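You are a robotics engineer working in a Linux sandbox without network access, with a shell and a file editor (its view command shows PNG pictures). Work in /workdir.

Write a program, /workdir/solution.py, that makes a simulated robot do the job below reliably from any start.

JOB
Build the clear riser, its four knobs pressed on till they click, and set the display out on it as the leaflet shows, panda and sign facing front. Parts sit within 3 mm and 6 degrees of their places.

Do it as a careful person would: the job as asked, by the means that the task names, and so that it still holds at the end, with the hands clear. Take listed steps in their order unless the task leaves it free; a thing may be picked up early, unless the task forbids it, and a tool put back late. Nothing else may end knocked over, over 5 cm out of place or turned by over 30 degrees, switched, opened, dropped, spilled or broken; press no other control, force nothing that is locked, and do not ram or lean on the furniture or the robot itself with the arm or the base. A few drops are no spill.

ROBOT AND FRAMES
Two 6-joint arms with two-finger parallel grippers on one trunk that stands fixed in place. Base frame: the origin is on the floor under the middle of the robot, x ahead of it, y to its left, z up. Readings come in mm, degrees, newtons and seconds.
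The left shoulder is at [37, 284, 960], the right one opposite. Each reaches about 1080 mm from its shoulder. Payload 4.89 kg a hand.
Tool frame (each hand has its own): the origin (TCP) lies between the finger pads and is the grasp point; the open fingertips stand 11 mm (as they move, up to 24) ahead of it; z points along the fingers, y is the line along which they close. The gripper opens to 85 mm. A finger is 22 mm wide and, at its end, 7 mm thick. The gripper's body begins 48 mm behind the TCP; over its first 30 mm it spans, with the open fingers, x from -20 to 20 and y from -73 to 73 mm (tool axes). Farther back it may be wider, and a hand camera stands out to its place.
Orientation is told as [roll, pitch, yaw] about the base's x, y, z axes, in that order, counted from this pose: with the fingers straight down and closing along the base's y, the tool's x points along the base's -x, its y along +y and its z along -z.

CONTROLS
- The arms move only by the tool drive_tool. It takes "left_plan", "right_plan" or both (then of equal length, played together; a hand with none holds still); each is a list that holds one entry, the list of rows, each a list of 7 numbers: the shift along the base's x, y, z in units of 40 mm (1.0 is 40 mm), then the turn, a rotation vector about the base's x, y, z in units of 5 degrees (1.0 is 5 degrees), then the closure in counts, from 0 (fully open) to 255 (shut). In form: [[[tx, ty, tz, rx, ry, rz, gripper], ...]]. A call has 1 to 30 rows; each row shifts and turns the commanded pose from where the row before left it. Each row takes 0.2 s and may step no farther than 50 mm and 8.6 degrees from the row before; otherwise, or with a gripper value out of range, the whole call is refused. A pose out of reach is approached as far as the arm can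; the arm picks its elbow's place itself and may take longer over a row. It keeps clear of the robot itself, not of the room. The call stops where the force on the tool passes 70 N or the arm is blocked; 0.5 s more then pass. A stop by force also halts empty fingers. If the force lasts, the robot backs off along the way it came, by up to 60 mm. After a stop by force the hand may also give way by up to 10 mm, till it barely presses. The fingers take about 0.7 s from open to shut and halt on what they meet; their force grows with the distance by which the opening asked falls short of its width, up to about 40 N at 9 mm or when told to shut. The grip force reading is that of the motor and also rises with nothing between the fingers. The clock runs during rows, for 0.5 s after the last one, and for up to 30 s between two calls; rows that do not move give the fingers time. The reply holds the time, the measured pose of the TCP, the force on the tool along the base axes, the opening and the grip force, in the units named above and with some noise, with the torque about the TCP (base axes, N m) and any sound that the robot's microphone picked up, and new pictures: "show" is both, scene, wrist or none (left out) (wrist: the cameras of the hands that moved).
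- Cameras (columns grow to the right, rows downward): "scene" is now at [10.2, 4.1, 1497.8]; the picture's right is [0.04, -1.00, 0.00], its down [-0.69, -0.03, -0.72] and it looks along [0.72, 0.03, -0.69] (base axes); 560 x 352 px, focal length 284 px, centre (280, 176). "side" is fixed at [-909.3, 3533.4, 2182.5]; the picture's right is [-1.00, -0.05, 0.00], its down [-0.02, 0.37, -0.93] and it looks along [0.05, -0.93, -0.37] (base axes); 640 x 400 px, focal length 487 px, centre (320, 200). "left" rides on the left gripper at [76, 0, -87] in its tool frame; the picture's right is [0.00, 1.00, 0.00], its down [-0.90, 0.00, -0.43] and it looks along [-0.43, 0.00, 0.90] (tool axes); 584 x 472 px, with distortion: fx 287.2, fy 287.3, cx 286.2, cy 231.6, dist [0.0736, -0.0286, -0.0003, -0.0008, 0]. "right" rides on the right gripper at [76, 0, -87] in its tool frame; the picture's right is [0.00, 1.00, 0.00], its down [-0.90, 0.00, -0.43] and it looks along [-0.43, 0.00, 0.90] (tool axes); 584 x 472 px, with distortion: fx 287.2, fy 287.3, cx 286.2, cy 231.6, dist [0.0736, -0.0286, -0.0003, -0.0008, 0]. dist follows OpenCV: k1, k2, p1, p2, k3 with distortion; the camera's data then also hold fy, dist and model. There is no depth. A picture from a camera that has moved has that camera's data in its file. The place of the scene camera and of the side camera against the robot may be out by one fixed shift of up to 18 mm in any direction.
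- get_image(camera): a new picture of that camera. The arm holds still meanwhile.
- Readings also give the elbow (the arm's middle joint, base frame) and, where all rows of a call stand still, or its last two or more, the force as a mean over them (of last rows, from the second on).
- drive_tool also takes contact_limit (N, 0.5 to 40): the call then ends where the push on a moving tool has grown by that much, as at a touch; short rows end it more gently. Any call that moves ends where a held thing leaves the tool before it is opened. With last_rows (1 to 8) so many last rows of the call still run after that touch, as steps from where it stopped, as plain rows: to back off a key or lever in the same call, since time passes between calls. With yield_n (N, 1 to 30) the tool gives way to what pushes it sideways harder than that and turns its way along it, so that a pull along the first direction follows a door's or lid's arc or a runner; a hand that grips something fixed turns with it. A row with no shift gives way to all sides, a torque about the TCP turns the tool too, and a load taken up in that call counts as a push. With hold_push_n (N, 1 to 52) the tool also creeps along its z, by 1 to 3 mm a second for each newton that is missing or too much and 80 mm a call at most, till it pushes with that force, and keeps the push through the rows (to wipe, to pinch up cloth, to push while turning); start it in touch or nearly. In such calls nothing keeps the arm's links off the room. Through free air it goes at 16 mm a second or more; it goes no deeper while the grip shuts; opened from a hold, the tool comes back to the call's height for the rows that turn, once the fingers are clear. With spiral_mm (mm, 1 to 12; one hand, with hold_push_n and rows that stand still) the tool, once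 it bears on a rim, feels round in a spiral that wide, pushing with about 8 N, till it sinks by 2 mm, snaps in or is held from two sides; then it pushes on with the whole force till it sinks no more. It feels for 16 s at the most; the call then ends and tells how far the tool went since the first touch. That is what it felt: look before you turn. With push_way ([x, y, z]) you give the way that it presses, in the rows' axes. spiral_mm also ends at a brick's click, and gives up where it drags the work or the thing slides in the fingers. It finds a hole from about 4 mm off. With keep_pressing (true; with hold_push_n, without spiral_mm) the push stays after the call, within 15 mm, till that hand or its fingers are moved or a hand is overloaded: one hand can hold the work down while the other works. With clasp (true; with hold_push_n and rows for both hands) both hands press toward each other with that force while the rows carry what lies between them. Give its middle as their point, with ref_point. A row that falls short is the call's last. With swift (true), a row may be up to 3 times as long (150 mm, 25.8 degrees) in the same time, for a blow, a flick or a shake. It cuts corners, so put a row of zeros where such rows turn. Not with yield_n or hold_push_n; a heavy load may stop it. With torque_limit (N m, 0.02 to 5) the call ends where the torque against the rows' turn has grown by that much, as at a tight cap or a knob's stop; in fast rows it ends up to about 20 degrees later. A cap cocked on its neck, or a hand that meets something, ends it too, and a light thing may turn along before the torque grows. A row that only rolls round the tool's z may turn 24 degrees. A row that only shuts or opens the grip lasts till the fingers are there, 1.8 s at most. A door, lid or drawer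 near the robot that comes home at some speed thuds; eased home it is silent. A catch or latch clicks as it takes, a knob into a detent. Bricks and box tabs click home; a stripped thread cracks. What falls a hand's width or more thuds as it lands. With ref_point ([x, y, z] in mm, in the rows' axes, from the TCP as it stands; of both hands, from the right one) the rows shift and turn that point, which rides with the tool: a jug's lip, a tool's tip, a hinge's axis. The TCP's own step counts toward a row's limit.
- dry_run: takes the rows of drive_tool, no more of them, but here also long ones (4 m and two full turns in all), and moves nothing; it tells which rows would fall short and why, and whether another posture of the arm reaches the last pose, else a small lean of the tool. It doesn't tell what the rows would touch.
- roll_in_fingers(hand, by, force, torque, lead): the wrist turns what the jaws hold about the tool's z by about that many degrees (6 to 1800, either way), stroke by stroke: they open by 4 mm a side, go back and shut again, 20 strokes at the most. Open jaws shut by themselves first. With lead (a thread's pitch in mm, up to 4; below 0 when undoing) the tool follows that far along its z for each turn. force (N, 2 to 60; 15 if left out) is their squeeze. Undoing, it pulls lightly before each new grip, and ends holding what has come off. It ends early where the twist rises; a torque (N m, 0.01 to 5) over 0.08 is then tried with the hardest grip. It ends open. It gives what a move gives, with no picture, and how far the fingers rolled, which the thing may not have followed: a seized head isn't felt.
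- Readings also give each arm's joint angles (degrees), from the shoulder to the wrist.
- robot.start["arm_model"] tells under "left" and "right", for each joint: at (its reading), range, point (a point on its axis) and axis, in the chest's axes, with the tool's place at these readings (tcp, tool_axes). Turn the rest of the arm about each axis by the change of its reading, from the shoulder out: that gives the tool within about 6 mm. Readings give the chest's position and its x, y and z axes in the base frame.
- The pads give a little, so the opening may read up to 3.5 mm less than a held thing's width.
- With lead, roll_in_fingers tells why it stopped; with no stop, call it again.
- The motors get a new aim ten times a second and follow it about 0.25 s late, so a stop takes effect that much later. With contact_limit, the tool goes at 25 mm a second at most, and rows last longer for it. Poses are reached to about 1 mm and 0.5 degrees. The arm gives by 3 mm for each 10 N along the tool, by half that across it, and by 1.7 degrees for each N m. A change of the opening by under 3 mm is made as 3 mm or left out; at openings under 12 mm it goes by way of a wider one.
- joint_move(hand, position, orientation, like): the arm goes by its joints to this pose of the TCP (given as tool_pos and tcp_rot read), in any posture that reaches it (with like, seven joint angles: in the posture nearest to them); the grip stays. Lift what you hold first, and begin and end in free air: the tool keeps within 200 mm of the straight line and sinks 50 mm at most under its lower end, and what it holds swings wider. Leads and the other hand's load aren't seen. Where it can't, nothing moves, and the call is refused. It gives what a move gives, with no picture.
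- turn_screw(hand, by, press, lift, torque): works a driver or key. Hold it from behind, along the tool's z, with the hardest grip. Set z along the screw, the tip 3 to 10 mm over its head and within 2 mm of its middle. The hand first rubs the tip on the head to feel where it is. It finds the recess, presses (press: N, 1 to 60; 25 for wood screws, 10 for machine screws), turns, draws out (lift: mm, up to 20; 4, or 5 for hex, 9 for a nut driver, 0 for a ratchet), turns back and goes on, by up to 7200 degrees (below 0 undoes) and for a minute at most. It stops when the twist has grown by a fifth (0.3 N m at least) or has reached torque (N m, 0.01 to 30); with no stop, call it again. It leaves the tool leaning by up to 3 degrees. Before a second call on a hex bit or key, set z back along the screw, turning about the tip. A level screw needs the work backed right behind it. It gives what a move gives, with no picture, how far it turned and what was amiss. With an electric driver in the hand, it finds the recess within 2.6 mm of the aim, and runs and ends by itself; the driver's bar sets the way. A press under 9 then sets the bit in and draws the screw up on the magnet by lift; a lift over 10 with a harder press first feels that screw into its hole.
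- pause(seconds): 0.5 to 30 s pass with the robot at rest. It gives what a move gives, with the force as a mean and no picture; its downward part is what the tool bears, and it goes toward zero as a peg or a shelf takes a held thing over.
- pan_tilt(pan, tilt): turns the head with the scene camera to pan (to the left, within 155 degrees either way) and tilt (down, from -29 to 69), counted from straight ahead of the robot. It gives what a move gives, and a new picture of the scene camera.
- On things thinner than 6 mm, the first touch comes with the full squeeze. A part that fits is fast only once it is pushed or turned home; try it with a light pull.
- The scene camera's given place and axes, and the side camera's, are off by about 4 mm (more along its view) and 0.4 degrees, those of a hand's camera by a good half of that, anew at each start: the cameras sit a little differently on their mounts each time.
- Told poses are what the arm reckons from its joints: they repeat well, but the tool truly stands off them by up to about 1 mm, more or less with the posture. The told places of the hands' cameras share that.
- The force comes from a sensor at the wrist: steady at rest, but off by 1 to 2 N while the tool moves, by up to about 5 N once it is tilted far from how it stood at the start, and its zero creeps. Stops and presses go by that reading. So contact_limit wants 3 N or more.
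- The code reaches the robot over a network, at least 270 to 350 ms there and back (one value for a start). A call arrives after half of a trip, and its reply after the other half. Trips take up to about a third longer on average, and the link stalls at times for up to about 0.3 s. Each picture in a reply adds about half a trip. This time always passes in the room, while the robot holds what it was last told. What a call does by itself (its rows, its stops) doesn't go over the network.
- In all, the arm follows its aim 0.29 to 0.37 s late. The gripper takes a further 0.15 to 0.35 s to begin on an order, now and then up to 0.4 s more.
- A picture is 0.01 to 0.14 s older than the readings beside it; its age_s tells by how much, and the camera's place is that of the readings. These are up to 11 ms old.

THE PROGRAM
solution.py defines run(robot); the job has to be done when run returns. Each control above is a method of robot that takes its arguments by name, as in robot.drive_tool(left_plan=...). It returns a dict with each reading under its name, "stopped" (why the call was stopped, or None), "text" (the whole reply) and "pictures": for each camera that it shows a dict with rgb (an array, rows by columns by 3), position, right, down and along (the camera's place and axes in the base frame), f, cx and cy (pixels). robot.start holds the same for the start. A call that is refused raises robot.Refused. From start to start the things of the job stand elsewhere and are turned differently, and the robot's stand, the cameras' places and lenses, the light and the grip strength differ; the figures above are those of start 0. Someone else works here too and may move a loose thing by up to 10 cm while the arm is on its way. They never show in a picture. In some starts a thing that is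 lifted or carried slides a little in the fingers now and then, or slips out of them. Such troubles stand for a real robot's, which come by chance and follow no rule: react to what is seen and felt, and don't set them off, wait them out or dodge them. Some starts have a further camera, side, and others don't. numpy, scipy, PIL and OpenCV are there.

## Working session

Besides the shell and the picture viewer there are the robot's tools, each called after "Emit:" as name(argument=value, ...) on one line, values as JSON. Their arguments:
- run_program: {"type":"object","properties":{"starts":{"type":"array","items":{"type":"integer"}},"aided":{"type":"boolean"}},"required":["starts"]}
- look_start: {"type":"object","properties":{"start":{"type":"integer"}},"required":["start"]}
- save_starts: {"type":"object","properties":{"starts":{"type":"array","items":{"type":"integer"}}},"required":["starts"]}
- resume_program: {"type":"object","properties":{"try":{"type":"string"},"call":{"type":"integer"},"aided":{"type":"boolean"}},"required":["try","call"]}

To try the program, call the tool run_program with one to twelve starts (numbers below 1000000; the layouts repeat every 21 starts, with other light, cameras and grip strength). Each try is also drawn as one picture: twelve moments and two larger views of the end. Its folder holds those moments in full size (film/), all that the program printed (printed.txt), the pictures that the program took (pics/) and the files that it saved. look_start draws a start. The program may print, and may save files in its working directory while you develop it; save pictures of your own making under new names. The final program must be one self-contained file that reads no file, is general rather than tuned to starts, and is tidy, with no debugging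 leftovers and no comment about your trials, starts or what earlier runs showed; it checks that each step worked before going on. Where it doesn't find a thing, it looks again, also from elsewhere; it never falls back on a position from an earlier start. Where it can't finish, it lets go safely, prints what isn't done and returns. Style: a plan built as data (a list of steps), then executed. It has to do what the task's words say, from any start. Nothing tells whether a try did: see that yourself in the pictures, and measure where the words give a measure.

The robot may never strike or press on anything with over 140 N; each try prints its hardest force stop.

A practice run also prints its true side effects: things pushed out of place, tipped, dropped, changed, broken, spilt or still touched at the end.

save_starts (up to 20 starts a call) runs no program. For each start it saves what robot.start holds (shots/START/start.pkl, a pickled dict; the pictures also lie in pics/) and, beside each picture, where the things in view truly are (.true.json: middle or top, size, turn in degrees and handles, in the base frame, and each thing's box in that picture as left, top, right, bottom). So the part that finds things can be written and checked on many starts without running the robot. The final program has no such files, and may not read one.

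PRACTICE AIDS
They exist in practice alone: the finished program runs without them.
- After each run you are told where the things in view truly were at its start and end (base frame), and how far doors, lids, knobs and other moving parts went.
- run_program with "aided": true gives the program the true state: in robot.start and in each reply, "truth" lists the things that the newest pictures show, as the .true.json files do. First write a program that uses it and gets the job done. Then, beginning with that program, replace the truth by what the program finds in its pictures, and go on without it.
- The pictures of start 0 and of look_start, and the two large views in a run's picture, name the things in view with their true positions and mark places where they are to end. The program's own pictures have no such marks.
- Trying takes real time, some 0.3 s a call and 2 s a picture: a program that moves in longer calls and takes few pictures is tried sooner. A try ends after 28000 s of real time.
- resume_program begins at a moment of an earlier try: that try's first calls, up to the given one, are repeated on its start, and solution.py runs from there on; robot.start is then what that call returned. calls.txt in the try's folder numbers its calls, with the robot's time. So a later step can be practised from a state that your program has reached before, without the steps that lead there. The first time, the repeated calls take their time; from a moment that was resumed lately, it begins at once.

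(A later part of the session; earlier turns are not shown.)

```bash
cd /workdir && cat src/f_scene.py; sed -n 1,270p src/g_job.py
```

```text
# ----------------------------------------------------------------------------- what stands where

INVENTORY = ["plinth", "rack", "leaflet", "deck", "red tub", "green tub", "yellow tin",
             "orange tin", "blue tin", "sign in holder", "panda", "dish",
             *["truffle"] * 3, *["knob"] * 4]
FLOORS = {"plinth": PLINTH_TOP, "rack": RACK_TOP, "deck": DECK_TOP, "dish": DISH_FLOOR}


class Scene:
    """What is known of the table and the things on it."""

    def __init__(self):
        self.sides, self.things = None, []

    def all(self, kind):
        return [thing for thing in self.things if thing.kind == kind]

    def one(self, kind):
        return self.all(kind)[0]

    def riders(self, base):
        """The thing itself and, after it, everything that stands on it."""
        return [base] + [thing for thing in self.things
                         if thing is not base and thing.rides_on(base)]

    def without(self, *things):
        return [thing for thing in self.things if thing not in things and not thing.lost]

    def inland(self, points):
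        """How far the points lie inside the table's edges."""
        return -(points[..., :2] @ self.sides[:, :2].T + self.sides[:, 2]).max(-1)

    def sharpen(self, thing, views, reaches=(5, 3, 2, 2)):
        """Refine the pose of a resting thing by its edges, and by those of the parts set in it."""
        group = [rider for rider in self.riders(thing) if rider is thing or rider.rim]
        turn = 10 if thing.shows_yaw and not (thing.measured and len(views) == 1) else 0
        return refine(group, views, self.without(*group), [4, 4, 0, 0, 0, turn], reaches)

    def confirm(self, thing, views):
        """Whether the views show the thing about where it should be; if so, update its pose."""
        matcher = Matcher(thing, views, self.without(thing), thing.rest)
        expected, fits = thing.pose, []
        starts = [expected]
        if not thing.measured:
            spot = matcher.climb(expected @ inverse(matcher.rest), 3, 4 * thing.shows_yaw)
            starts.append(spot @ matcher.rest)
        for thing.pose in starts:
            fits.append((*self.sharpen(thing, views), thing.pose))
        count, share, pose = max(fits, key=lambda fit: fit[0])
        likeness = matcher.likeness(pose @ inverse(matcher.rest))
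        there = count >= 10 and (share > 0.5 or share > 0.3 and (likeness > 0.55 or count > 100))
        if thing.measured and len(views) == 1:
            # One picture only touches up a measured pose: the more it shows, the more it counts.
            shift = place_of(pose) - place_of(expected)
            there = there and (length(shift) < 2.5 or count > 150)
            pose = frame(shift * count / (count + 60)) @ expected
        thing.pose = pose if there else expected
        return there

    def ground(self, thing, step):
        """A grid of the spots on which the thing could lie, and what is under each."""
        spots = table_grid(step)
        under = np.full(spots.shape[:2], None)
        for base in self.without(*self.riders(thing)):
            if base.kind in FLOORS and base.shape.radius > thing.shape.radius:
                top = base.pose[2, 3] + FLOORS[base.kind]
                local = apply(inverse(base.pose), spots)
                over = (abs(local[..., :2]) < base.shape.points.max(0)[:2]).all(-1)
                over &= spots[..., 2] < top
                spots[over, 2], under[over] = top, base
        return spots, under

    def matches(self, thing, views, rests, near, within, skip=()):
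        """For each way of resting, the seat that suits the thing's colours best: within a
        distance of a point, but not around the points to skip. The likeliest comes first."""
        step = 5 if thing.kind in ("deck", "post") else float(np.clip(thing.shape.radius / 5, 4, 16))
        spots, under = self.ground(thing, step)
        allowed = (self.inland(spots) > 8) & (length(spots[..., :2] - near[:2]) < within)
        for point in skip:
            allowed &= length(spots[..., :2] - point[:2]) > (45 if thing.kind == "post" else 15)
        found = []
        for rest in rests:
            matcher = Matcher(thing, views, self.without(*self.riders(thing)), rest)
            spot = matcher.search(spots, allowed, step)
            if spot is None or self.inland(place_of(spot)) < 0 or matcher.likeness(spot, 0.1) < 0.42:
                continue
            base, pose = under.flat[length(spots - place_of(spot)).argmin()], spot @ matcher.rest
            found.append((matcher.likeness(spot), Seat(base, inverse(base.pose) @ pose if base else pose)))
        return [seat for _, seat in sorted(found, key=lambda entry: -entry[0])]

    def discover(self, thing, views, rests=("upright",), near=Z, within=np.inf, skip=()):
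        """Search the views for the thing; tells whether it was found."""
        seats = self.matches(thing, views, rests, near, within, skip)
        if seats:
            seats[0].receive(thing)
            self.sharpen(thing, views)
        return bool(seats)

    def identify(self, thing, views):
        """Settle how a thing rests: of all the ways that its colours allow, it is the one whose
        outlines meet the most edges in close views. Tells whether they meet enough."""
        def turns(vectors):
            return [nudged(frame(), [0, 0, 0, *turn], thing.centre) @ thing.pose for turn in vectors]

        def rate(weight):
            counts, shares = np.transpose([self.recount(thing, view) for view in views])
            fits.append((weight * counts @ shares, counts @ shares / max(counts.sum(), 1), thing.seat))

        if thing.kind == "post":
            return read_post(thing, views, [other for other in self.without(thing)
                                            if other.kind != "leaflet"])
        fits, radius = [], thing.shape.radius
        for seat in self.matches(thing, views, thing.shape.rests, thing.centre, radius + 10):
            seat.receive(thing)
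            yaws = np.arange(0, 360, (30 if radius < 20 else 180) if thing.lies else 360)
            for thing.pose in turns(np.outer(yaws, Z)):
                self.sharpen(thing, views, (8, 5, 3))
                rate(1)
        if not fits:
            return False
        max(fits, key=lambda fit: fit[0])[2].receive(thing)
        if thing.lies and radius > 30:
            # One side of it may be propped up on something.
            tilted = np.array(turns(12 * about(Z, np.arange(0, 360, 45))[:, :3, 0]))
            refine_freely(thing, raised(tilted, radius / 6), views, self.without(thing))
            rate(0.85)
        _, share, seat = max(fits, key=lambda fit: fit[0])
        seat.receive(thing)
        if thing.kind == "sign":
            read_sign(thing, views[0])
        return share > 0.45

    def stuck(self, thing, views):
        """Whether the views show the thing aslant in the mouth of its hole; if so, update its pose."""
        seat = thing.pose
        tilt, azimuth = grid((8, 16, 24), range(0, 360, 30))
        starts = raised(seat, thing.rim - 4) @ turned(tilt[:, None] * about(Z, azimuth)[:, :3, 0])
        fitted = refine_freely(thing, starts, views, self.without(thing), 0.6)
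        return fitted and length(place_of(thing.pose) - place_of(seat)) < thing.rim + 5

    def recount(self, thing, view):
        """How many outline points of the thing meet edges, and what share, after a small shift."""
        pose, group = thing.pose, self.riders(thing)
        result = refine(group, [view], self.without(*group), [1.5, 1.5, 0, 0, 0, 0], (4, 2))
        thing.pose = pose
        return result

    def free_spots(self, thing, near, reserved=()):
        """Well spread spots on the table with room for the thing, the nearest first."""
        relief = Relief(self.without(thing) + list(reserved))
        room = cv2.distanceTransform((relief.heights[0] <= TABLE).astype(np.uint8), cv2.DIST_L2, 3)
        spots = table_grid(10).reshape(-1, 3)
        room = room[tuple(relief.cells(spots).T)] - length(thing.shape.points[:, :2]).max()
        tools = frame(spots + 70 * Z) @ DOWN
        reached = np.maximum(posture(1, tools)[0], posture(-1, tools)[0]) > 15
        cost = length(spots[:, :2] - near[:2]) - 4 * room.clip(max=60)
        cost[(room < 22) | (self.inland(spots) < 55) | ~reached] = np.inf
        while np.isfinite(cost).any():
            spot = spots[cost.argmin()]
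            yield spot
            cost[length(spots - spot) < 70] = np.inf

    def in_the_way(self, thing, paths, margin):
        """For each path of a sliding thing, which of the other things it comes too near."""
        others = self.without(*self.riders(thing))
        limit = thing.shape.points.max(0)[:2] + margin
        hits = []
        for other in others:
            points = apply(other.pose, thing_skin(other.shape)[:, :3])
            points = points[points[:, 2] < TABLE + 70] * (1, 1, 0)
            edge = trace(points[ConvexHull(points[:, :2]).vertices], 12)
            hits.append((abs(apply(inverse(paths), edge)[..., :2]) < limit).all(-1).any((-1, -2)))
        return others, np.transpose(hits)

# ------------------------------------------------------------------------------------- the job

OVERVIEW = {1: [(620, 480, 0), (830, 420, -8), (700, 150, -3)],
            -1: [(720, -450, -3), (830, -200, -8), (620, -80, 0)]}
# Where along the deck the camera looks, from how far, and the tool's yaw and pitch.
CALIBRATION = [(110, 260, -70, 0), (110, 185, -40, 8), (-80, 185, -40, -8), (-80, 260, 20, 0),
               (-80, 185, 70, 8), (110, 185, 70, -8), (110, 260, 130, 0), (20, 200, 140, -12)]
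HIGH = TABLE + 170                              # the fingers pass over any loose thing from here
PEGS = ["post", *[f"{colour} tin" for colour in SOCKETS]]     # these can stick in their holes
SHALLOW = ["knob", "truffle", "dish"]           # these cannot hang much lower in the fingers


class Failure(Exception):
    """The job cannot go on."""


class Job:
    """The robot's skills, and what it knows."""

    def __init__(self, robot):
        self.hands = {1: Hand(robot, "left", 1), -1: Hand(robot, "right", -1)}
        self.scene, self.first_views = Scene(), []
        self.placed, self.clicked = {}, set()

    # ---- moving about

    def travel(self, hand, goal, gap=25):
        """Bring the hand, with what it holds, over the goal and clear of everything."""
        body = np.vstack([gripper_skin(round(opening)) for opening in (hand.opening, hand.asked)])
        if hand.held:
            load = thing_skin(hand.held.shape)
            body = np.vstack([body, np.c_[apply(inverse(hand.grasp), load[:, :3]), load[:, 3]]])
        carried = self.scene.riders(hand.held) if hand.held else []
        relief = Relief([thing for thing in self.scene.things if thing not in carried])
        path = relief.route(hand.side, hand.tool, goal, body, gap)
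        hand.go(path[:2] + path[3::2] + path[-1:], 20 if hand.held else 49)

    def park(self, hand):
        rest = tool_pose((630, 520 * hand.side, 1060), (0, 0, 0))
        if length(place_of(hand.tool) - place_of(rest)) > 10:
            self.travel(hand, rest)

    def use(self, side):
        """The hand of this side, once the other one is out of its way."""
        self.park(self.hands[-side])
        return self.hands[side]

    def view_from(self, hand, pose):
        self.travel(hand, pose)
        return hand.look()

    def overview(self, side):
        hand = self.use(side)
        return [self.view_from(hand, tool_pose((x, y, 1080), (0, pitch, 0)))
                for x, y, pitch in OVERVIEW[side]]

    def look_around(self, point, distance, pitch, yaws):
        """Views of a point from several sides."""
        busy = [side for side, hand in self.hands.items() if hand.held]
        hand = self.use(busy[0] if busy else 1 if point[1] > 0 else -1)
        if not busy:
            hand.asked = OPEN
        return [self.view_from(hand, vantage(point, distance, (0, pitch, yaw))) for yaw in yaws]

    # ---- finding things

    def survey(self):
        views = self.first_views = []
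        for side, hand in self.hands.items():
            views += self.overview(side)
            hand.lens.grey = balance(views[-3:])
        self.scene.sides = ConvexHull(table_outline(views)).equations
        self.scene.things = [Thing(kind, frame(), lost=True) for kind in INVENTORY]
        for thing in self.scene.things:
            thing.lost = not self.scene.discover(thing, views)

    def list_parts(self):
        """Add the posts, which stand in their rack, and the sign, which stands in its holder."""
        rack, holder = self.scene.one("rack"), self.scene.one("sign in holder")
        front = 0 if holder.pose[0, 1] > 0 else 180
        self.scene.things += [Thing("sign", holder.pose @ level(0, 0, 6, front), holder, 12)]
        self.scene.things += [Thing("post", rack.pose @ level(x, y, 5), rack, 13)
                              for x, y in RACK_HOLES]

    def lookouts(self, last):
        """Ever more views in which to search, each with how far from the last place to do so."""
        if self.scene.inland(last) > -50:
            yield self.look_around(last, 330, -5, (-60, 0, 60)), 220
        yield self.overview(1) + self.overview(-1), np.inf
        for y, x in product((-420, -140, 140, 420), (700, 950)):
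            yield self.look_around(np.array([x, y, TABLE]), 330, -10, (-100, 100)), np.inf

    def search(self, thing):
        """Look for a lost thing: on the seats that it may still be on, around where it was,
        and then all over the table."""
        last, mistaken = thing.centre * (1, 1, 0) + TABLE * Z, []
        for hand in self.hands.values():
            if hand.tool[2, 3] < HIGH:
                self.travel(hand, raised(hand.tool, HIGH - hand.tool[2, 3]))
        for seat in thing.seats:
            near = length(place_of(seat.pose)[:2] - last[:2]) < 100
            if near and (seat.rim or thing.kind not in PORTABLE):
                seat.receive(thing)
                views = self.look_around(thing.centre, 190 + thing.shape.radius / 2, -15, (-50, 50))
                if thing.on:
                    self.see(thing.on, *views)
                if self.sits(thing, views) or thing.kind in PEGS and self.scene.stuck(thing, views):
                    thing.lost = False
                    return
        for views, within in self.lookouts(last):
            for _ in range(3):
                if not self.scene.discover(thing, views, thing.shape.rests, last, within, mistaken):
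                    break
                mistaken.append(thing.centre)
                if self.examine(thing):
                    return
        raise Failure(f"the {thing.kind} is nowhere to be seen")

    def examine(self, thing):
        """Whether close views from all round show the thing; they tell how it rests."""
        thing.lost = False
        stance = (170, 0) if thing.kind == "post" else (min(130 + 2 * thing.shape.radius, 330), -18)
        views = self.look_around(thing.centre, *stance, (-120, -40, 40, 120))
        thing.lost = not self.scene.identify(thing, views)
        return not thing.lost

    def sits(self, thing, views):
        """Whether the views show the thing on the seat that it was given."""
        seat = thing.pose
        thing.lost = not self.scene.confirm(thing, views)
        if thing.rim and thing.kind != "deck":
            thing.pose = seat
        return not thing.lost

    def see(self, thing, *views):
        """Update the pose of a thing that should be in the views."""
        if not self.scene.confirm(thing, views):
            thing.lose()
            raise Setback(f"the {thing.kind} is not where it was")

    def glance(self, hand, base):
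        """Update the pose of what is under the hand, from higher up if too little of it shows."""
        here, view = hand.tool, hand.look()
        if not self.scene.confirm(base, [view]):
            view = self.view_from(hand, raised(here, 110))
            self.see(base, view)
            self.travel(hand, here, 16)
        return view

    def look_at_ends(self, thing, hand):
        ends = apply(thing.pose, [(-110, 20, 20), (110, 20, 20)])
        return [self.view_from(hand, vantage(end, 270, (0, -5, 0))) for end in ends]

    def measure(self, thing, hand):
        """Fix the pose of the plinth or of the deck."""
        views = self.look_at_ends(thing, hand)
        self.see(thing, *views)
        thing.measured = True
        return views

    def calibrate(self, side):
        deck, hand = self.scene.one("deck"), self.use(side)
        middle = deck.centre * (1, 1, 0) + TABLE * Z
        views = [self.view_from(hand, vantage(middle + side * along * Y, far, (0, pitch, -side * yaw)))
                 for along, far, yaw, pitch in CALIBRATION]
        self.scene.sharpen(deck, views, (12, 8, 5))
        if calibrate(deck, views, self.scene.without(deck)) > 0.5:
            hand.lens.error = np.zeros(7)
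            deck.lose()
            raise Setback("the pictures of the deck disagree")

    def review(self):
        """Go over the first pictures again, now that the cameras are known better."""
        for view in self.first_views:
            view.correct()
        for thing in self.scene.without(self.scene.one("deck")):
            if thing.on is None:
                self.scene.confirm(thing, self.first_views)

    # ---- taking, carrying and setting down

    def plan(self, thing, goal, start=None):
        """The best move of a thing to the goal, from where it is or from another pose."""
        others = self.scene.without(*self.scene.riders(thing))
        if start is not None:
            thing = Thing(thing.kind, start)
        before = Relief(others if thing.kind == "plinth" else others + self.scene.riders(thing))
        return choose_move(thing, goal, before, Relief(others), handles(thing.kind, thing.rest))

    def take(self, thing, move):
        hand = self.use(move.side)
        hand.asked, planned = move.opening, thing.pose
        self.travel(hand, planned @ move.grasp)
        seen = thing.on if thing.rim and thing.kind != "deck" else thing
        if seen.kind != "post":             # a lying post hardly shows from here
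            self.glance(hand, seen)
        if length(place_of(thing.pose) - place_of(planned)) > 12 \
                or angle_between(thing.pose, planned) > 12:
            raise Setback(f"the {thing.kind} has moved")
        grip = thing.pose @ move.grasp
        thing.misses += 1
        if hand.lower(grip, limit=6) > 2.5:
            thing.lose()
            raise Setback(f"the fingers met something above the {thing.kind}")
        hand.move_fingers(move.handle.width - move.handle.squeeze)
        if abs(hand.opening - move.handle.width) > min(move.handle.squeeze - 1.3, 3.5):
            hand.move_fingers(move.opening)
            self.travel(hand, hand.tool)
            thing.lose()
            raise Setback(f"the fingers did not close on the {thing.kind} as they should")
        miss = inverse(grip) @ hand.tool
        hand.grasp = move.grasp @ frame(place_of(miss) * (1, 0, 1))
        hand.held, hand.handle, hand.tries = thing, move.handle, 0
        if seen.kind == "sign in holder":
            seen.kind = "holder"
        thing.seats = [thing.seat]
        thing.attach(None)
        thing.rim, thing.measured, thing.misses = 0, False, 0
        return hand

    def release(self, hand):
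        hand.held, width = None, hand.opening
        hand.move_fingers(width + hand.handle.gap)
        if hand.opening < width + 2.5:
            hand.move_fingers(width + hand.handle.gap + 4)
        self.travel(hand, hand.tool)

    def insert(self, hand, goal, rim):
        """Lower the held thing into its hole or onto its peg."""
        def home():
            return hand.tool[2, 3] - (goal @ hand.grasp)[2, 3] < 3

        def sink():
            hand.lower(goal @ hand.grasp, rim + 8)
            if not home():
                hand.press(8)
            return home()

        if sink():
            return
        # It has missed, or it has slid down in the fingers: a touch beside the seat tells which.
        hand.rise(rim + 6)
        beside = frame(6 * hand.tool[:3, 1] + rim * Z) @ goal
        slid = max(hand.lower(beside @ hand.grasp, 45), 0)
        hand.grasp = raised(hand.grasp, slid)
        hand.rise(6)
        if not sink():
            hand.press(10, spiral_mm=5)
        if not home():
            raise Setback(f"the {hand.held.kind} does not go down into its place")

    def set_down(self, hand, seat):
        """Bring the held thing to the seat, let go of it there and look at it."""
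        thing = self.use(hand.side).held
        self.travel(hand, seat.pose @ hand.grasp, 16 if thing.kind in SHALLOW else 38)
        if thing.kind == "deck":
            refine_freely(thing, raised(thing.pose, [0, -6, -12, -18]), [hand.look()], [])
            hand.grasp = inverse(thing.pose) @ hand.tool
        elif seat.base:
            self.glance(hand, seat.base)
        hand.clicked = False
        if seat.rim:
            self.insert(hand, seat.pose, seat.rim)
        else:
            hand.lower(raised(seat.pose @ hand.grasp, hand.handle.hover), 10)
        if hand.clicked:
            self.clicked.add(thing)
        seat.receive(thing)
        self.release(hand)
```

```bash
cd /workdir && sed -n 271,540p src/g_job.py; cat build.sh dev.py drop.py t14.py
```

```text
        if not self.check(hand, thing):
            raise Setback(f"the {thing.kind} is not where it was put")

    def check(self, hand, thing):
        """Whether a thing that the hand has just let go of is where it should be."""
        if thing.on is None:
            return self.examine(thing)
        if thing.kind == "deck":
            seat, views = thing.seat, self.look_at_ends(thing, hand)
            thing.lost = not refine_freely(thing, raised(thing.pose, [0, 6, 12]), views, [])
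            if seat.holds(thing):
                seat.receive(thing)
        elif thing.kind == "sign":
            view = self.view_from(hand, vantage(thing.centre, 190, (0, -20, 0)))
            if self.sits(thing, [view]):
                read_sign(thing, view)
        else:
            self.sits(thing, [self.glance(hand, thing.on)])
        return not thing.lost

    def deliver(self, hand):
        """Set the held thing down: on its goal or, after two tries, back where it came from;
        failing that too, on whatever is under it."""
        thing, choice = hand.held, hand.tries // 2
        hand.tries += 1
        if choice < len(thing.seats):
            self.set_down(hand, thing.seats[choice])
            return
        height = apply(thing.pose, thing.shape.points)[:, 2].min() - TABLE
        hand.lower(raised(hand.tool, -height))
        self.release(hand)
        thing.lost = True

    def carry(self, thing, move, seat):
        hand = self.take(thing, move)
        thing.seats.insert(0, Seat(seat.base, seat.place @ move.spin, seat.rim))
        self.deliver(hand)

    def transfer(self, thing, seat):
        """Move the thing to the seat if that can be done at once, else to a spot on the way.
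        A thing that has fallen over is first stood up, if it can stand."""
        fallen = thing.rest != "upright" and "upright" in thing.shape.rests
        if thing.kind == "sign" and thing.pose[2, 1] > 0.5:     # face down, it goes in backwards
            seat = Seat(seat.base, seat.place @ about(Z, 180), seat.rim)
        move = None if fallen else self.plan(thing, seat.pose)
        if move and thing.kind == "deck":
            self.measure(seat.base, self.use(move.side))
        way = (move, seat) if move else self.relay(thing, None if fallen else seat.pose)
        if way:
            self.carry(thing, *way)
        else:
            self.clear_around(thing)

    def relay(self, thing, goal=None, reserved=()):
        """A move to a free spot on the table, and that spot; or None. From there the thing has
        to get to the goal or, without one, onto its feet."""
        near = thing.centre if goal is None else place_of(goal)
        spots = list(islice(self.scene.free_spots(thing, near, reserved), 10))
        rests = [rest for rest in thing.shape.rests if RESTS[rest][0] <= 90]
        for rest, spot, yaw in product(rests[:1] if thing.rest == "upright" else rests,
                                       spots, (-90, 0, 90, 180)):
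            seat = Seat(None, level(*spot, yaw) @ thing.shape.resting(rest))
            move = self.plan(thing, seat.pose)
            goals = level(*spot, [-90, 0, 90, 180]) if goal is None else [goal]
            if move and any(self.plan(thing, onward, seat.pose) for onward in goals):
                return move, seat
        return None

    # ---- making room

    def clear(self, blockers, room):
        """Carry the first of the blockers that can be taken out of the room that a thing needs."""
        for blocker in blockers:
            if way := self.relay(blocker, reserved=room):
                self.carry(blocker, *way)
                return
        raise Failure(f"there is no way to get at the {room[0].kind}")

    def clear_around(self, thing):
        """Make room for the fingers by moving the nearest loose thing."""
        gaps = {other: length(other.centre - thing.centre) - other.shape.radius - thing.shape.radius
                for other in self.scene.without(thing) if other.loose}
        room = [Thing(thing.kind, pose) for pose in level(*grid((-50, 50), (-50, 50), 0)) @ thing.pose]
        self.clear([other for other in sorted(gaps, key=gaps.get) if gaps[other] < 45], room)

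    def slide(self, thing, goals, costs):
        """Drag the thing over the table to the cheapest goal, or clear one thing from its way."""
        share = np.linspace(0, 1, 25)
        index, bulge_x, bulge_y = grid(range(len(goals)), (0, -40, 40), (0, -50, 50, -100, 100))
        places = np.linspace(place_of(thing.pose), place_of(goals[index]), 25, axis=1)
        places += np.c_[bulge_x, bulge_y, 0 * index][:, None] * np.sin(np.pi * share)[:, None]
        yaws = yaw_of(thing.pose) + np.outer(wrap(yaw_of(goals[index]) - yaw_of(thing.pose)), share)
        paths = frame(places) @ about(Z, yaws)
        others, blocked = self.scene.in_the_way(thing, paths[:, 2:], 7)
        movable = np.array([other.loose for other in others])
        cost = costs[index] + np.hypot(bulge_x, bulge_y) / 60 + blocked @ np.where(movable, 3, 100)
        cost += 0.7 * self.scene.in_the_way(thing, paths[:, -1:], 25)[1].sum(1)
        best = cost.argmin()
        path, blockers = paths[best], list(compress(others, blocked[best] & movable))
        if (blocked[best] & ~movable).any():
            raise Failure(f"there is no room to slide the {thing.kind}")
        if blockers:
            self.clear(blockers, [Thing(thing.kind, pose) for pose in path[::3]])
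            return
        move = self.plan(thing, path[-1])
        if move is None:
            raise Failure(f"there is no way to take the {thing.kind}")
        hand = self.take(thing, move)
        thing.seats = []
        drift = place_of(thing.pose) - place_of(path[0])
        hand.go(frame(np.outer(1 - share, drift))[1:] @ path[1:] @ hand.grasp, 12)
        self.release(hand)
        thing.pose = level(*thing.pose[:2, 3], TABLE, yaw_of(thing.pose))
        self.see(thing, self.view_from(hand, raised(hand.tool, 70)))

    # ---- the steps; those that return False have done a part of their work and are called again

    def park_deck(self):
        deck = self.scene.one("deck")
        yaw = -90 if deck.pose[0, 1] > 0 else 90
        spare = self.scene.inland(place_of(deck.pose) * X) - (30 if yaw < 0 else 42)
        if abs(spare) < 6 and abs(yaw_of(deck.pose) - yaw) < 2.5:
            return True
        sideways = np.arange(-60, 61, 20)
        self.slide(deck, level(deck.pose[0, 3] - spare, deck.pose[1, 3] + sideways, TABLE, yaw),
                   abs(sideways) / 40)
        return False

    def draw_plinth(self):
        plinth, deck = self.scene.one("plinth"), self.scene.one("deck")
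        x = deck.pose[0, 3] + (182 if deck.pose[0, 1] > 0 else 165)
        ys = np.arange(-60, 141, 10)
        self.slide(plinth, level(x, ys, TABLE, -90), ((ys - 55) / 55) ** 2)
        return abs(plinth.pose[0, 3] - x) < 10 and abs(yaw_of(plinth.pose) + 90) < 5

    def gauge(self, kind):
        self.measure(self.scene.one(kind), self.use(1))

    def put(self, kind, base, place, rim):
        seat = Seat(self.scene.one(base), level(*place), rim)
        taken = [thing for key, thing in self.placed.items() if key != (kind, place)]
        thing = min((thing for thing in self.scene.all(kind) if thing not in taken),
                    key=lambda thing: length(thing.centre - place_of(seat.pose)))
        if not seat.holds(thing):
            self.transfer(thing, seat)
            return False
        self.placed[kind, place] = thing
        return True

    def press_knob(self, place):
        knob = self.placed["knob", place]
        if knob in self.clicked:
            return
        relief = Relief(self.scene.without(knob))
        move = choose_move(knob, knob.pose, relief, relief, [KNOB_TOP])
        if move is None:
            raise Failure("there is no way to reach the knob")
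        hand = self.use(move.side)
        hand.asked, hand.clicked = 0, False
        self.travel(hand, knob.pose @ move.grasp)
        self.glance(hand, knob.on)
        if abs(hand.lower(raised(knob.pose @ move.grasp, -6), 14) - 6) > 4:
            raise Setback("the fingertips do not bear on the knob")
        for force in (20, 35, 50):
            reached = hand.press(force, 2)
            if hand.clicked:
                break
        self.travel(hand, hand.tool)
        if not hand.clicked and reached < 46:
            raise Setback("the knob has not clicked")

    def look_over(self, steps):
        """Look at everything on the deck again, and go through these steps once more."""
        deck = self.scene.one("deck")
        views = self.measure(deck, self.use(1 if self.hands[1].tool[1, 3] < 400 else -1))
        for thing in self.scene.riders(deck)[1:]:
            self.see(thing, *views)
        return all(step.action(self, *step.details) for step in steps)

    def finish(self):
        for hand in self.hands.values():
            self.park(hand)

    # ---- keeping at it

    def recover(self):
        """Find again what is lost, and set down what is still held."""
        for thing in self.scene.things:
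            if thing.lost:
                self.search(thing)
        for hand in self.hands.values():
            if hand.held:
                self.deliver(hand)

    def attempt(self, step):
        for _ in range(20):
            try:
                self.recover()
                if step.action(self, *step.details) in (None, True):
                    return
            except Setback as setback:
                print(f"{step.title}: {setback}; trying again")
        raise Failure("too many attempts")

    def give_up(self):
        """Put back what is held and move the hands clear."""
        for hand in self.hands.values():
            hand.tries = max(hand.tries, 2)
            while hand.held and hand.tries < 8:
                with suppress(Setback):
                    self.deliver(hand)
        with suppress(Setback):
            self.finish()


@dataclass(frozen=True)
class Step:
    title: str
    action: object
    details: tuple = ()


def put(title, kind, base, at, height, rim=0):
    return Step(title, Job.put, (kind, base, (*at, height), rim))


POST_FOOT = 7
LOOSE_KNOB = POST_FOOT + SHOULDER + DECK_TOP + 1.4
DISPLAY = [
    *[put(f"set the {kind} on its mark", kind, "deck", MARKS[kind], DECK_TOP)
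      for kind in ("green tub", "red tub", "dish", "panda")],
    *[put(f"lay truffle {n} in the dish", "truffle", "dish", (0, y), DISH_FLOOR)
      for n, y in enumerate((29, 0, -29), 1)],
]
PLAN = [
    Step("find the parts", Job.survey),
    Step("count the posts and the sign", Job.list_parts),
    Step("calibrate the right camera", Job.calibrate, (-1,)),
    Step("calibrate the left camera", Job.calibrate, (1,)),
    Step("place the parts more exactly", Job.review),
    Step("slide the deck to the table's edge", Job.park_deck),
    Step("draw the plinth within reach", Job.draw_plinth),
    Step("measure the plinth", Job.gauge, ("plinth",)),
    *[put(f"stand post {n} in the plinth", "post", "plinth", at, POST_FOOT, rim=13)
      for n, at in enumerate(POST_HOLES, 1)],
    put("stand the sign in its slot", "sign", "plinth", SLOT, PLINTH_TOP, rim=12),
    *[put(f"set the {colour} tin in its socket", f"{colour} tin", "plinth", at, 6, rim=14)
      for colour, at in SOCKETS.items()],
    put("lay the deck on the posts", "deck", "plinth", (0, 35.5), POST_FOOT + SHOULDER, rim=15),
    *[put(f"set knob {n} on its post", "knob", "plinth", at, LOOSE_KNOB, rim=8.5)
      for n, at in enumerate(POST_HOLES, 1)],
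    *[Step(f"press knob {n} till it clicks", Job.press_knob, ((*at, LOOSE_KNOB),))
      for n, at in enumerate(POST_HOLES, 1)],
    Step("measure the deck", Job.gauge, ("deck",)),
    *DISPLAY,
    Step("look the display over", Job.look_over, (DISPLAY,)),
    Step("move the hands clear", Job.finish),
]


def run(robot):
    job = Job(robot)
    for index, step in enumerate(PLAN):
        try:
            job.attempt(step)
        except Failure as failure:
            job.give_up()
            print(f"Stopped: {failure}. Not done:", "; ".join(step.title for step in PLAN[index:]))
            return
    print("The riser is built and the display is set out.")
#!/bin/bash
# build.sh [dev]: join src/*.py into solution.py
cd /workdir
python - "$@" <<'PY'
import glob,sys
s='\n'.join(open(f).read() for f in sorted(glob.glob('src/[a-z]_*.py')))
for a in sys.argv[1:]: s+=open(a+'.py').read()
open('solution.py','w').write(s); compile(s,'solution.py','exec'); print(s.count('\n'),'lines')
PY


# ======================= development hook (not part of the final program)
import pickle as _pk, time as _time, traceback as _tb, builtins as _bi, os as _os
np.set_printoptions(precision=1, suppress=True, linewidth=220)
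_LOG = open('log.txt', 'w'); _S = dict(n=0, t=0, pic=0, job=None, truth=[], hist=[])
def _log(*a): _bi.print('%6.1f' % _S['t'], *a, file=_LOG, flush=True)
def print(*a): _log('PRINT', *a); _S['hist'].append(' '.join(map(str, a))[:110])
_NAMES = {'sign in holder': 'sign', 'holder': 'rest', 'rack': 'block'}
def _err(thing):
    c = [o for o in _S['truth'] if _NAMES.get(thing.kind, thing.kind).split()[-1] in o['name']]
    if thing.kind != 'rack': c = [o for o in c if 'block' not in o['name'] and ('rest' not in o['name']) == (thing.kind != 'holder')]
    if not c: return 'no truth'
    m = apply(thing.pose, [thing.shape.middle if thing.kind != 'sign in holder' else (0, 0, 36)])[0]
    o = min(c, key=lambda o: length(o['centre'] - m)); r = thing.shape.repeat
    return 'err %s yaw %.1f tilt %.1f/%s' % (m - o['centre'], ((yaw_of(thing.pose) - o['yaw'] + r / 2) % r - r / 2) * (r > 15), tilt_of(thing.pose), o.get('tilt'))
class _Spy:
    def __init__(s, r): s.r = r; s.start = r.start
    def __getattr__(s, name):
        def call(**kw):
            _S['n'] += 1
            if _S['n'] > _S.get('budget', 1100): raise RuntimeError('call budget')
            rep = getattr(s.r, name)(**kw)
            _S['t'] = rep.get('t', _S['t'])
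            if name == 'get_image': _S['truth'] = rep.get('truth') or []
            elif name == 'drive_tool':
                h = 'left' if 'left_plan' in kw else 'right'; rows = np.array(kw[h + '_plan'][0])
                extra = [l for l in rep['text'].split('\n') if not l.startswith(('t:', 'left', 'right', 'chest', 'head'))]
                _log('  #%d' % _S['n'], h[0], len(rows), 'd', rows[:, :3].sum(0) * 40, 'g', int(rows[0, 6]), {k: v for k, v in kw.items() if 'plan' not in k and k != 'push_way'} or '',
                     '->', rep[h + '_tool_pos'], 'F', rep[h + '_contact_force'], 'w', rep[h + '_grip_width'], rep[h + '_grasp_force'], ' | '.join(extra).replace('the force on the tool changed by as much as was asked; the commanded pose now lies on the row\'s line, as far along as the tool got', 'TOUCH').replace(' (left hand)', '').replace(' (right hand)', '')[:300])
            return rep
        return call
def _wrap(cls, name, after=None, before=None):
    f = getattr(cls, name)
    def g(*a, **k):
        t0 = _time.process_time()
        if before: before(*a, **k)
        r = f(*a, **k)
        if after: after(r, _time.process_time() - t0, *a, **k)
        return r
    setattr(cls, name, g)
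def _state():
    j = _S['job']
    return [(t.kind, t.pose, j.scene.things.index(t.on) if t.on else None, t.rest, t.lost, (t.rim, t.measured, [(_ix(s.base), s.place, s.rim) for s in t.seats])) for t in j.scene.things]
def _ix(t): return _S['job'].scene.things.index(t) if t else None
def _looked(v, dt, hand):
    import sys
    _S['pic'] += 1; j = _S['job']; fr = sys._getframe(2); tag = fr.f_code.co_name
    while tag in ('view_from', 'look_around', 'glance') or '<' in tag: fr = fr.f_back; tag = fr.f_code.co_name
    name = 'p%03d_%s_%s' % (_S['pic'], tag, hand.name[0]); _log('  look', name, ('held ' + _err(hand.held)) if hand.held else '')
    p = dict(v.picture); p['rgb'] = cv2.imencode('.png', p['rgb'])[1]
    _pk.dump(dict(picture=p, tool=hand.tool, opening=hand.opening, error=hand.lens.error, grey=hand.lens.grey, truth=_S['truth'], things=_state(), step=_S.get('step'), call=_S['n'],
                  sides=j.scene.sides if j.scene else None, held=j.scene.things.index(hand.held) if hand.held else None, grasp=hand.grasp, asked=hand.asked,
                  lenses={h.name[0]: (h.lens.error, h.lens.grey) for h in j.hands.values()}, placed={k: j.scene.things.index(t) for k, t in j.placed.items()},
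                  handle=hand.handle and vars(hand.handle), clicked=[_ix(t) for t in j.clicked]), open(name + '.pkl', 'wb'))
_wrap(Hand, 'look', _looked)
_wrap(Matcher, 'likeness', lambda r, dt, m, *a: _S.update(like=r))
_wrap(Scene, 'sharpen', lambda r, dt, *a: _S.setdefault('fits', []).append(r))
_wrap(Scene, 'confirm', lambda r, dt, s, t, v: _log('  confirm', t.kind, r, 'n %d share %.2f like %.2f' % (*max(_S['fits'], key=lambda f: f[0]), _S.get('like', 0)), place_of(t.pose), '%.1f' % yaw_of(t.pose), _err(t)), lambda *a: _S.update(fits=[]))
_wrap(Scene, 'identify', lambda r, dt, s, t, *a: _log('  identify', t.kind, r, t.rest, place_of(t.pose), '%.1f' % yaw_of(t.pose), _err(t), '%.1fs' % dt))
_wrap(Scene, 'discover', lambda r, dt, s, t, *a, **k: _log('  discover', t.kind, r, t.rest, 'like %.2f' % _S.get('like', 0), place_of(t.pose), '%.1f' % yaw_of(t.pose), _err(t) if len(a) > 1 else '', '%.1fs' % dt))
_refine = refine
def refine(things, views, others, spread, *a):
    p0 = things[0].pose; r = _refine(things, views, others, spread, *a)
    if spread[2]: _log('  refine', things[0].kind, 'n %d share %.2f' % r, 'change', place_of(things[0].pose) - place_of(p0), Rotation.from_matrix(things[0].pose[:3, :3] @ p0[:3, :3].T).as_rotvec(degrees=True), _err(things[0]))
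    return r
def _planned(m, dt, j, t, goal, start=None):
    f = lambda T: 'lean %.0f roll %.0f spare %.0f' % (tilt_of(T @ DOWN), posture(m.side, T)[1], posture(m.side, T)[0])
    m and start is None and _log("  plan", t.kind, t.rest, place_of(t.pose), '->', place_of(goal), '%s c%.1f w%.0f o%.0f | %s | %s' % ('LR'[m.side < 0], m.cost, m.handle.width, m.opening, f(t.pose @ m.grasp), f(goal @ m.spin @ m.grasp)) if m else None, '%.1fs' % dt)
_wrap(Job, 'plan', _planned)
_wrap(Job, 'attempt', None, lambda j, s: (_S.update(job=j, step=s.title), _log('STEP', s.title, 'call', _S['n'])))
_calibrate = calibrate
def calibrate(*a):
    r = _calibrate(*a); _log('  calibrated %.2f' % r, np.round(a[1][0].lens.error, 2).tolist(), place_of(a[0].pose), '%.2f' % yaw_of(a[0].pose)); return r
_run = run
def run(robot):
    try: _run(_Spy(robot))
    except Exception: _log(_tb.format_exc()); _bi.print(_tb.format_exc()[-160:])
    _log('END cpu %.0f' % _time.process_time(), 'calls', _S['n'], 'pics', _S['pic'])
    _pk.dump(_state(), open('end.pkl', 'wb')); _bi.print(len(_S['hist']) - 1, 'setbacks;', _S['hist'][-1:])
def _grade(T):
    get = lambda n: [o for o in T if n in o['name'] and 'block' not in o['name'] and 'rest' not in o['name']]
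    pl = get('plinth')[0]; P = level(*pl['centre'][:2], 0, pl['yaw']); loc = lambda o: apply(inverse(P), [o['centre']])[0]
    d = lambda k: (MARKS[k][0], MARKS[k][1] + 35.5)
    want = [('post', (*a, 803), None) for a in POST_HOLES] + [('tin', (*a, 776.8), None) for a in SOCKETS.values()] + [('knob', (*a, 859), None) for a in POST_HOLES]
    pairs = [(np.array(w[:2]), min(get(n), key=lambda o: length(loc(o) - w))['centre'][:2]) for n, w, _ in want[:7] if get(n)]
    pairs = [(a, b) for a, b in pairs if length(apply(P, [(*a, 0)])[0, :2] - b) < 5]
    if len(pairs) > 2:
        f = least_squares(lambda v: np.concatenate([apply(P @ level(v[0], v[1], 0, v[2]), [(*a, 0)])[0, :2] - b for a, b in pairs] + [v * .2]), np.zeros(3)).x; P = P @ level(f[0], f[1], 0, f[2])
    want += [('sign', (*SLOT, 790), 360), ('deck', (0, 35.5, 860), 360), ('tub', (*d('green tub'), 894), 180), ('tub', (*d('red tub'), 894), 180), ('panda', (*d('panda'), 890), 360), ('dish', (*d('dish'), 860), 180)]
    want += [('truffle', (d('dish')[0], d('dish')[1] + y, 863.8), None) for y in (29, 0, -29)]; out = []
    for n, w, rep in want:
        if not get(n): out.append(n + ' unseen'); continue
        o = min(get(n), key=lambda o: length(loc(o) - w)); e = loc(o) - w; y = ((o['yaw'] - yaw_of(P) + rep / 2) % rep - rep / 2) if rep else 0
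        bad = length(e) > 3 or abs(y) > 6 or o.get('tilt', 0) > 6
        if bad or length(e) > 1.8 or abs(y) > 3: out.append('%s%s %s y%.0f t%s' % ('BAD ' * int(bad), n, e.round(1).tolist() if length(e) < 15 else 'far', y, o.get('tilt', 0)))
    return '; '.join(out) or 'all within 1.8'
_run2 = run
def run(robot):
    _run2(robot)
    T = robot.get_image(camera='scene').get('truth')
    if T: _pk.dump(T, open('endtruth.pkl', 'wb')); _log('PRINT GRADE', _grade(T))

# ---- test only: fumble on purpose, to practise the recovery; carry on after a failure
_FUMBLED = set(); _rng = np.random.default_rng(int(_time.time() * 1000) % 100000 + _os.getpid()); _S['budget'] = 1700
_FUMBLE = dict(post=.15, sign=.7, tin=.35, deck=.15, knob=.3, tub=.45, dish=.6, panda=.7, truffle=.35)
_go = Hand.go
def _fumble(hand, poses, stride=30):
    t = hand.held
    if t and np.all(stride == 20) and t not in _FUMBLED:
        _FUMBLED.add(t)
        if _rng.random() < _FUMBLE.get(t.kind.split()[-1], 0):
            rows = hand.rows(poses, stride); k = int(min(_rng.integers(1, 12), len(rows) - 4)); c = lambda w: int(np.clip(round((OPEN - w) / 0.335), 0, 255))
            plan = [[*map(float, r), c(hand.asked if i < k else hand.opening + 8)] for i, r in enumerate(rows[:k + 5])]
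            hand.note(hand.robot.drive_tool(**{hand.name + '_plan': [plan]})); _log('FUMBLE', t.kind, 'row', k, place_of(t.pose))
            hand.play([np.zeros(6)] * 4)
    _go(hand, poses, stride)
Hand.go = _fumble
def _run(robot):
    job = Job(robot)
    for step in PLAN:
        try: job.attempt(step)
        except RuntimeError: raise
        except Exception as f:
            print('FAILED', step.title, repr(f)[:70])
            if not isinstance(f, Failure): _log(_tb.format_exc()[-700:])
            job.give_up(); job.scene.things = [t for t in job.scene.things if not (t.lost and t.kind in PORTABLE)]
            if 'post' in step.title and 'knob' not in step.title: return
from tv import *
def endjob(run):
    st=pickle.load(open(f'runs/{run}/end.pkl','rb')); last=Shot(sorted(glob.glob(f'runs/{run}/p*.pkl'))[-1])
    j=Job.__new__(Job); j.scene=Scene(); j.scene.sides=last.sides; j.placed={}
    T=j.scene.things=[Thing(k,p,lost=l) for k,p,o,r,l,pl in st]
    for t,e in zip(T,st): t.attach(T[e[2]] if e[2] is not None else None); t.rim,t.measured=e[5][:2]
    return j
def why(j,thing,goal):
    others=j.scene.without(*j.scene.riders(thing)); after=Relief(others); before=Relief(j.scene.without())
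    for side in (1,-1):
        for h in handles(thing.kind,thing.rest):
            poses,cost=grasps(thing.shape,h)
            for nm,P,R,op in (('leave',(goal@poses)[np.arange(0,360,thing.shape.repeat)%h.turns==0],after,h.width+h.gap),('take',thing.pose@poses,before,h.width+h.gap)):
                P=P.reshape(-1,4,4); spare,roll,_=posture(side,raised(P,20)); ok=(spare>3)&(abs(roll)<163)&(tilt_of(P@DOWN)<58)&(abs(P[:,2,1])<.2)
                if not ok.any(): print(side,nm,'unreachable spare %.0f'%spare.max(), 'roll',roll[spare>3][:8]); continue
                S=gripper_skin(round(min(op,OPEN))); ov=R.overlap(P[ok],S,0); b=P[ok][ov.argmin()]
                w=apply(b,S[:,:3]); c=R.cells(w); d=R.heights[S[:,3].astype(int)//2,c[:,0],c[:,1]]-w[:,2]
                print(side,nm,'n',ok.sum(),'best overlap %.1f'%ov.min(),'lean %.0f'%tilt_of(b@DOWN),'at',S[d.argmax()],'world',w[d.argmax()])
if __name__=='__main__':
    for r in ('015_start1','015_start2'):
        j=endjob(r); d=j.scene.one('dish'); print(r,place_of(d.pose),yaw_of(d.pose))
        for y in (29,0): why(j,j.scene.one('truffle'),d.pose@level(0,y,DISH_FLOOR))
    j=endjob('015_start16'); print(16); why(j,j.scene.one('deck'),j.scene.one('plinth').pose@level(0,35.5,105))
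    j=endjob('015_start3'); t=j.scene.one('green tub'); print(3,t.rest,t.centre); why(j,t,level(900,-300,TABLE))
```

```bash
cd /workdir && cat lg.sh; cat fr.py; ./lg.sh 023_start17 'STEP set the green tub' 70 | cut -c1-220
```

```text
#!/bin/bash
# lg.sh run 'from regex' nlines [all]
f=/workdir/runs/$1/log.txt
if [ -z "$4" ]; then sed -n "/$2/,\$p" $f | grep -v '  #' | head -$3 | cut -c1-190; else sed -n "/$2/,\$p" $f | head -$3 | cut -c1-230; fi | sed 's/  */ /g; s/^ //'
"""fr.py RUN: compact story of each fumble or slip"""
import sys,glob,re
for d in sorted(glob.glob(f'/workdir/runs/{sys.argv[1]}_start*')):
    if sys.argv[2:] and d.split('start')[1] not in sys.argv[2:]: continue
    print('==',d.split('/')[-1]); ev=None
    def flush():
        if ev:
            o=[]; 
            for e in ev:
                if o and o[-1][0]==e: o[-1][1]+=1
                else: o.append([e,1])
            o=[e+(f'x{n}' if n>1 else '') for e,n in o]; print(' ',' '.join(o if len(o)<16 else o[:9]+['…%d…'%(len(o)-13)]+o[-4:]))
    for l in open(d+'/log.txt'):
        t=l[:7].strip()
        if 'STEP' in l or ' END ' in l: flush(); ev=None
        if 'GRADE' in l or ' END ' in l or 'Error' in l: print(' ',l[7:].strip().replace('PRINT ','')[:260]); continue
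        m=re.search(r'FUMBLE (.*) row',l)
        if m: ev=(ev or [])+[f'{t[:-2]} DROP {m[1]}']; skip=True; continue
        if 'PRINT' in l and 'riser is built' not in l:
            s=l.split('PRINT ')[1].strip(); s=s if 'FAILED' in s or 'Stopped' in s else s.split(': ',1)[1].replace('; trying again','').replace('the ','')
            s=s.replace(' is not where it was put','≠put').replace(' is not where it was','≠was').replace(' slipped out of fingers',' OUT').replace('fingers did not close on ','noclose ').replace(' as they should','').replace('fingers met something above ','met ')
            if ev and 'DROP' in ev[-1] and 'OUT' in s: continue
            ev=(ev or [t[:-2]])+['!'+s[:90]]
        m=re.search(r'identify (.*?) (True|False) ([a-z][a-z 0-9]*?) \[(.*?)\].*?(err \[(.*?)\].*tilt [\d.]+/(\w+)|no truth)',l)
        if m and ev:
            e=max(abs(float(x)) for x in m[6].split()) if m[6] else 99; z=float(m[4].split()[2])
            ev.append('id-no' if m[2]=='False' else f'id({m[3][:9].replace(" ","")}/{m[7]}'+(f' e{e:.0f}' if e>2.5 else '')+')')
        m=re.search(r' plan .*-> \[(.*?)\] ([LR] c[\d.]+)',l)
        if m and ev and not ev[-1].startswith('mv'): ev.append('mv')
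    flush()
1037.9 STEP set the green tub on its mark call 398
1037.9 plan red tub upright [1039. -157.7 740. ] -> [ 870. -380. 740.] R c8.3 w46 o61 | lean 30 roll 146 spare 14 | lean 30 roll 72 spare 109 1.1s
1065.8 look p115_take_r 
1065.8 confirm red tub True n 132 share 0.98 like 0.16 [1039.1 -157.8 740. ] 41.0 err [ 0.1 0.2 -0. ] yaw 0.0 tilt 0.0/0
1078.3 PRINT set the green tub on its mark: the fingers did not close on the red tub as they should; trying again
1085.2 look p116_lookouts_r 
1089.2 look p117_lookouts_r 
1093.2 look p118_lookouts_r 
1093.2 discover red tub True upright like 0.00 [1038.9 -158.4 740. ] 41.9 err [-0.1 0.6 -0. ] yaw 0.9 tilt 0.0/0 0.7s
1101.4 look p119_examine_r 
1106.3 look p120_examine_r 
1111.1 look p121_examine_r 
1115.9 look p122_examine_r 
1115.9 identify red tub True upright [1039. -158.7 740. ] 41.0 err [ 0. 0.3 -0. ] yaw 0.0 tilt 0.0/0 0.9s
1115.9 plan red tub upright [1039. -158.7 740. ] -> [ 870. -380. 740.] R c8.2 w46 o61 | lean 30 roll 146 spare 14 | lean 30 roll 72 spare 109 0.3s
1140.0 look p123_take_r 
1140.0 confirm red tub True n 129 share 0.93 like 0.11 [1039.3 -158.4 740. ] 41.5 err [ 0.3 0.6 -0. ] yaw 0.5 tilt 0.0/0
1152.7 PRINT set the green tub on its mark: the fingers did not close on the red tub as they should; trying again
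1159.5 look p124_lookouts_r 
1163.5 look p125_lookouts_r 
1167.4 look p126_lookouts_r 
1167.4 discover red tub True upright like 0.00 [1038.9 -158.5 740. ] 41.7 err [-0.1 0.5 -0. ] yaw -0.3 tilt 0.0/0 0.6s
1175.5 look p127_examine_r 
1180.3 look p128_examine_r 
1185.0 look p129_examine_r 
1189.8 look p130_examine_r 
1189.8 identify red tub True upright [1039.4 -158.6 740. ] 41.1 err [ 0.4 0.4 -0. ] yaw -0.9 tilt 0.0/0 1.0s
1189.8 plan red tub upright [1039.4 -158.6 740. ] -> [ 870. -380. 740.] R c9.0 w46 o61 | lean 30 roll 146 spare 14 | lean 30 roll 72 spare 109 0.3s
1214.3 look p131_take_r 
1214.3 confirm red tub True n 134 share 0.97 like 0.08 [1039.2 -157.9 740. ] 41.5 err [ 0.2 1.1 -0. ] yaw -0.5 tilt 0.0/0
1226.8 PRINT set the green tub on its mark: the fingers did not close on the red tub as they should; trying again
1233.9 look p132_lookouts_r 
1237.8 look p133_lookouts_r 
1241.8 look p134_lookouts_r 
1241.8 discover red tub True upright like 0.30 [1038.9 -158.1 740. ] 41.6 err [-0.1 -0.1 -0. ] yaw 0.6 tilt 0.0/0 0.7s
1250.0 look p135_examine_r 
1254.8 look p136_examine_r 
1259.6 look p137_examine_r 
1264.4 look p138_examine_r 
1264.4 identify red tub True upright [1039. -158.7 740. ] 41.0 err [-0. -0.7 -0. ] yaw -0.0 tilt 0.0/0 1.1s
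1264.4 plan red tub upright [1039. -158.7 740. ] -> [ 870. -380. 740.] R c9.1 w46 o61 | lean 30 roll 145 spare 28 | lean 30 roll 71 spare 107 0.3s
1290.8 look p139_take_r 
1290.8 confirm red tub True n 131 share 0.94 like -0.35 [1039.3 -157.8 740. ] 41.4 err [ 0.3 0.2 -0. ] yaw 0.4 tilt 0.0/0
1318.1 look p140_examine_r 
1322.9 look p141_examine_r 
1327.7 look p142_examine_r 
1332.5 look p143_examine_r 
1332.5 identify red tub True upright [ 870.2 -379.9 740. ] 90.0 err [ 0.2 0.1 -0. ] yaw -0.0 tilt 0.0/0 0.8s
1332.5 PRINT FAILED set the green tub on its mark Failure('there is no way to get at the green tub')
1351.4 STEP set the red tub on its mark call 487
1351.4 plan red tub upright [ 870.2 -379.9 740. ] -> [835.2 82.2 850. ] R c2.6 w58 o73 | lean 10 roll -7 spare 155 | lean 10 roll 25 spare 19 0.5s
1356.3 look p144_take_r 
1356.3 confirm red tub True n 212 share 0.86 like 0.66 [ 869.7 -380.2 740. ] 90.0 err [-0.3 -0.2 -0. ] yaw 0.0 tilt 0.0/0
1373.8 look p145_set_down_r held err [-1.1 0.4 -0.3] yaw -0.7 tilt 0.1/0
1373.8 confirm deck True n 316 share 0.95 like 0.96 [838.7 39.5 845. ] -89.5 err [-0.3 0.5 0. ] yaw -0.5 tilt 0.0/0
1384.2 look p146_check_r 
1384.2 confirm deck True n 282 share 0.99 like 0.98 [838.9 39.4 845. ] -89.5 err [-0.1 0.4 0. ] yaw -0.5 tilt 0.0/0
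1384.2 confirm red tub True n 221 share 0.98 like 0.71 [835.6 82.5 850. ] 90.8 err [-0.4 -0.5 -0. ] yaw -0.2 tilt 0.0/0
1384.2 STEP set the dish on its mark call 500
1384.2 plan dish upright [ 856.8 -231.5 740. ] -> [836.7 -63.8 850. ] R c0.5 w56 o71 | lean 5 roll 39 spare 93 | lean 5 roll 15 spare 36 0.5s
1389.5 look p147_take_r 
1389.5 confirm dish True n 121 share 0.92 like 1.00 [ 856.9 -232.2 740. ] 53.4 err [-0.1 -0.2 0. ] yaw 0.4 tilt 0.0/0
1404.5 FUMBLE dish row 9 [ 845.5 -138.2 890.7]
1406.6 PRINT set the dish on its mark: the dish slipped out of the fingers; trying again
1409.7 look p148_lookouts_r 
1413.7 look p149_lookouts_r 
1417.7 look p150_lookouts_r 
1417.7 discover dish True upside down like 0.74 [ 850.9 -211.3 760. ] -119.5 err [-4.1 -5.3 0. ] yaw 0.5 tilt 180.0/0 0.7s
1425.9 look p151_examine_r 
1430.7 look p152_examine_r 
```

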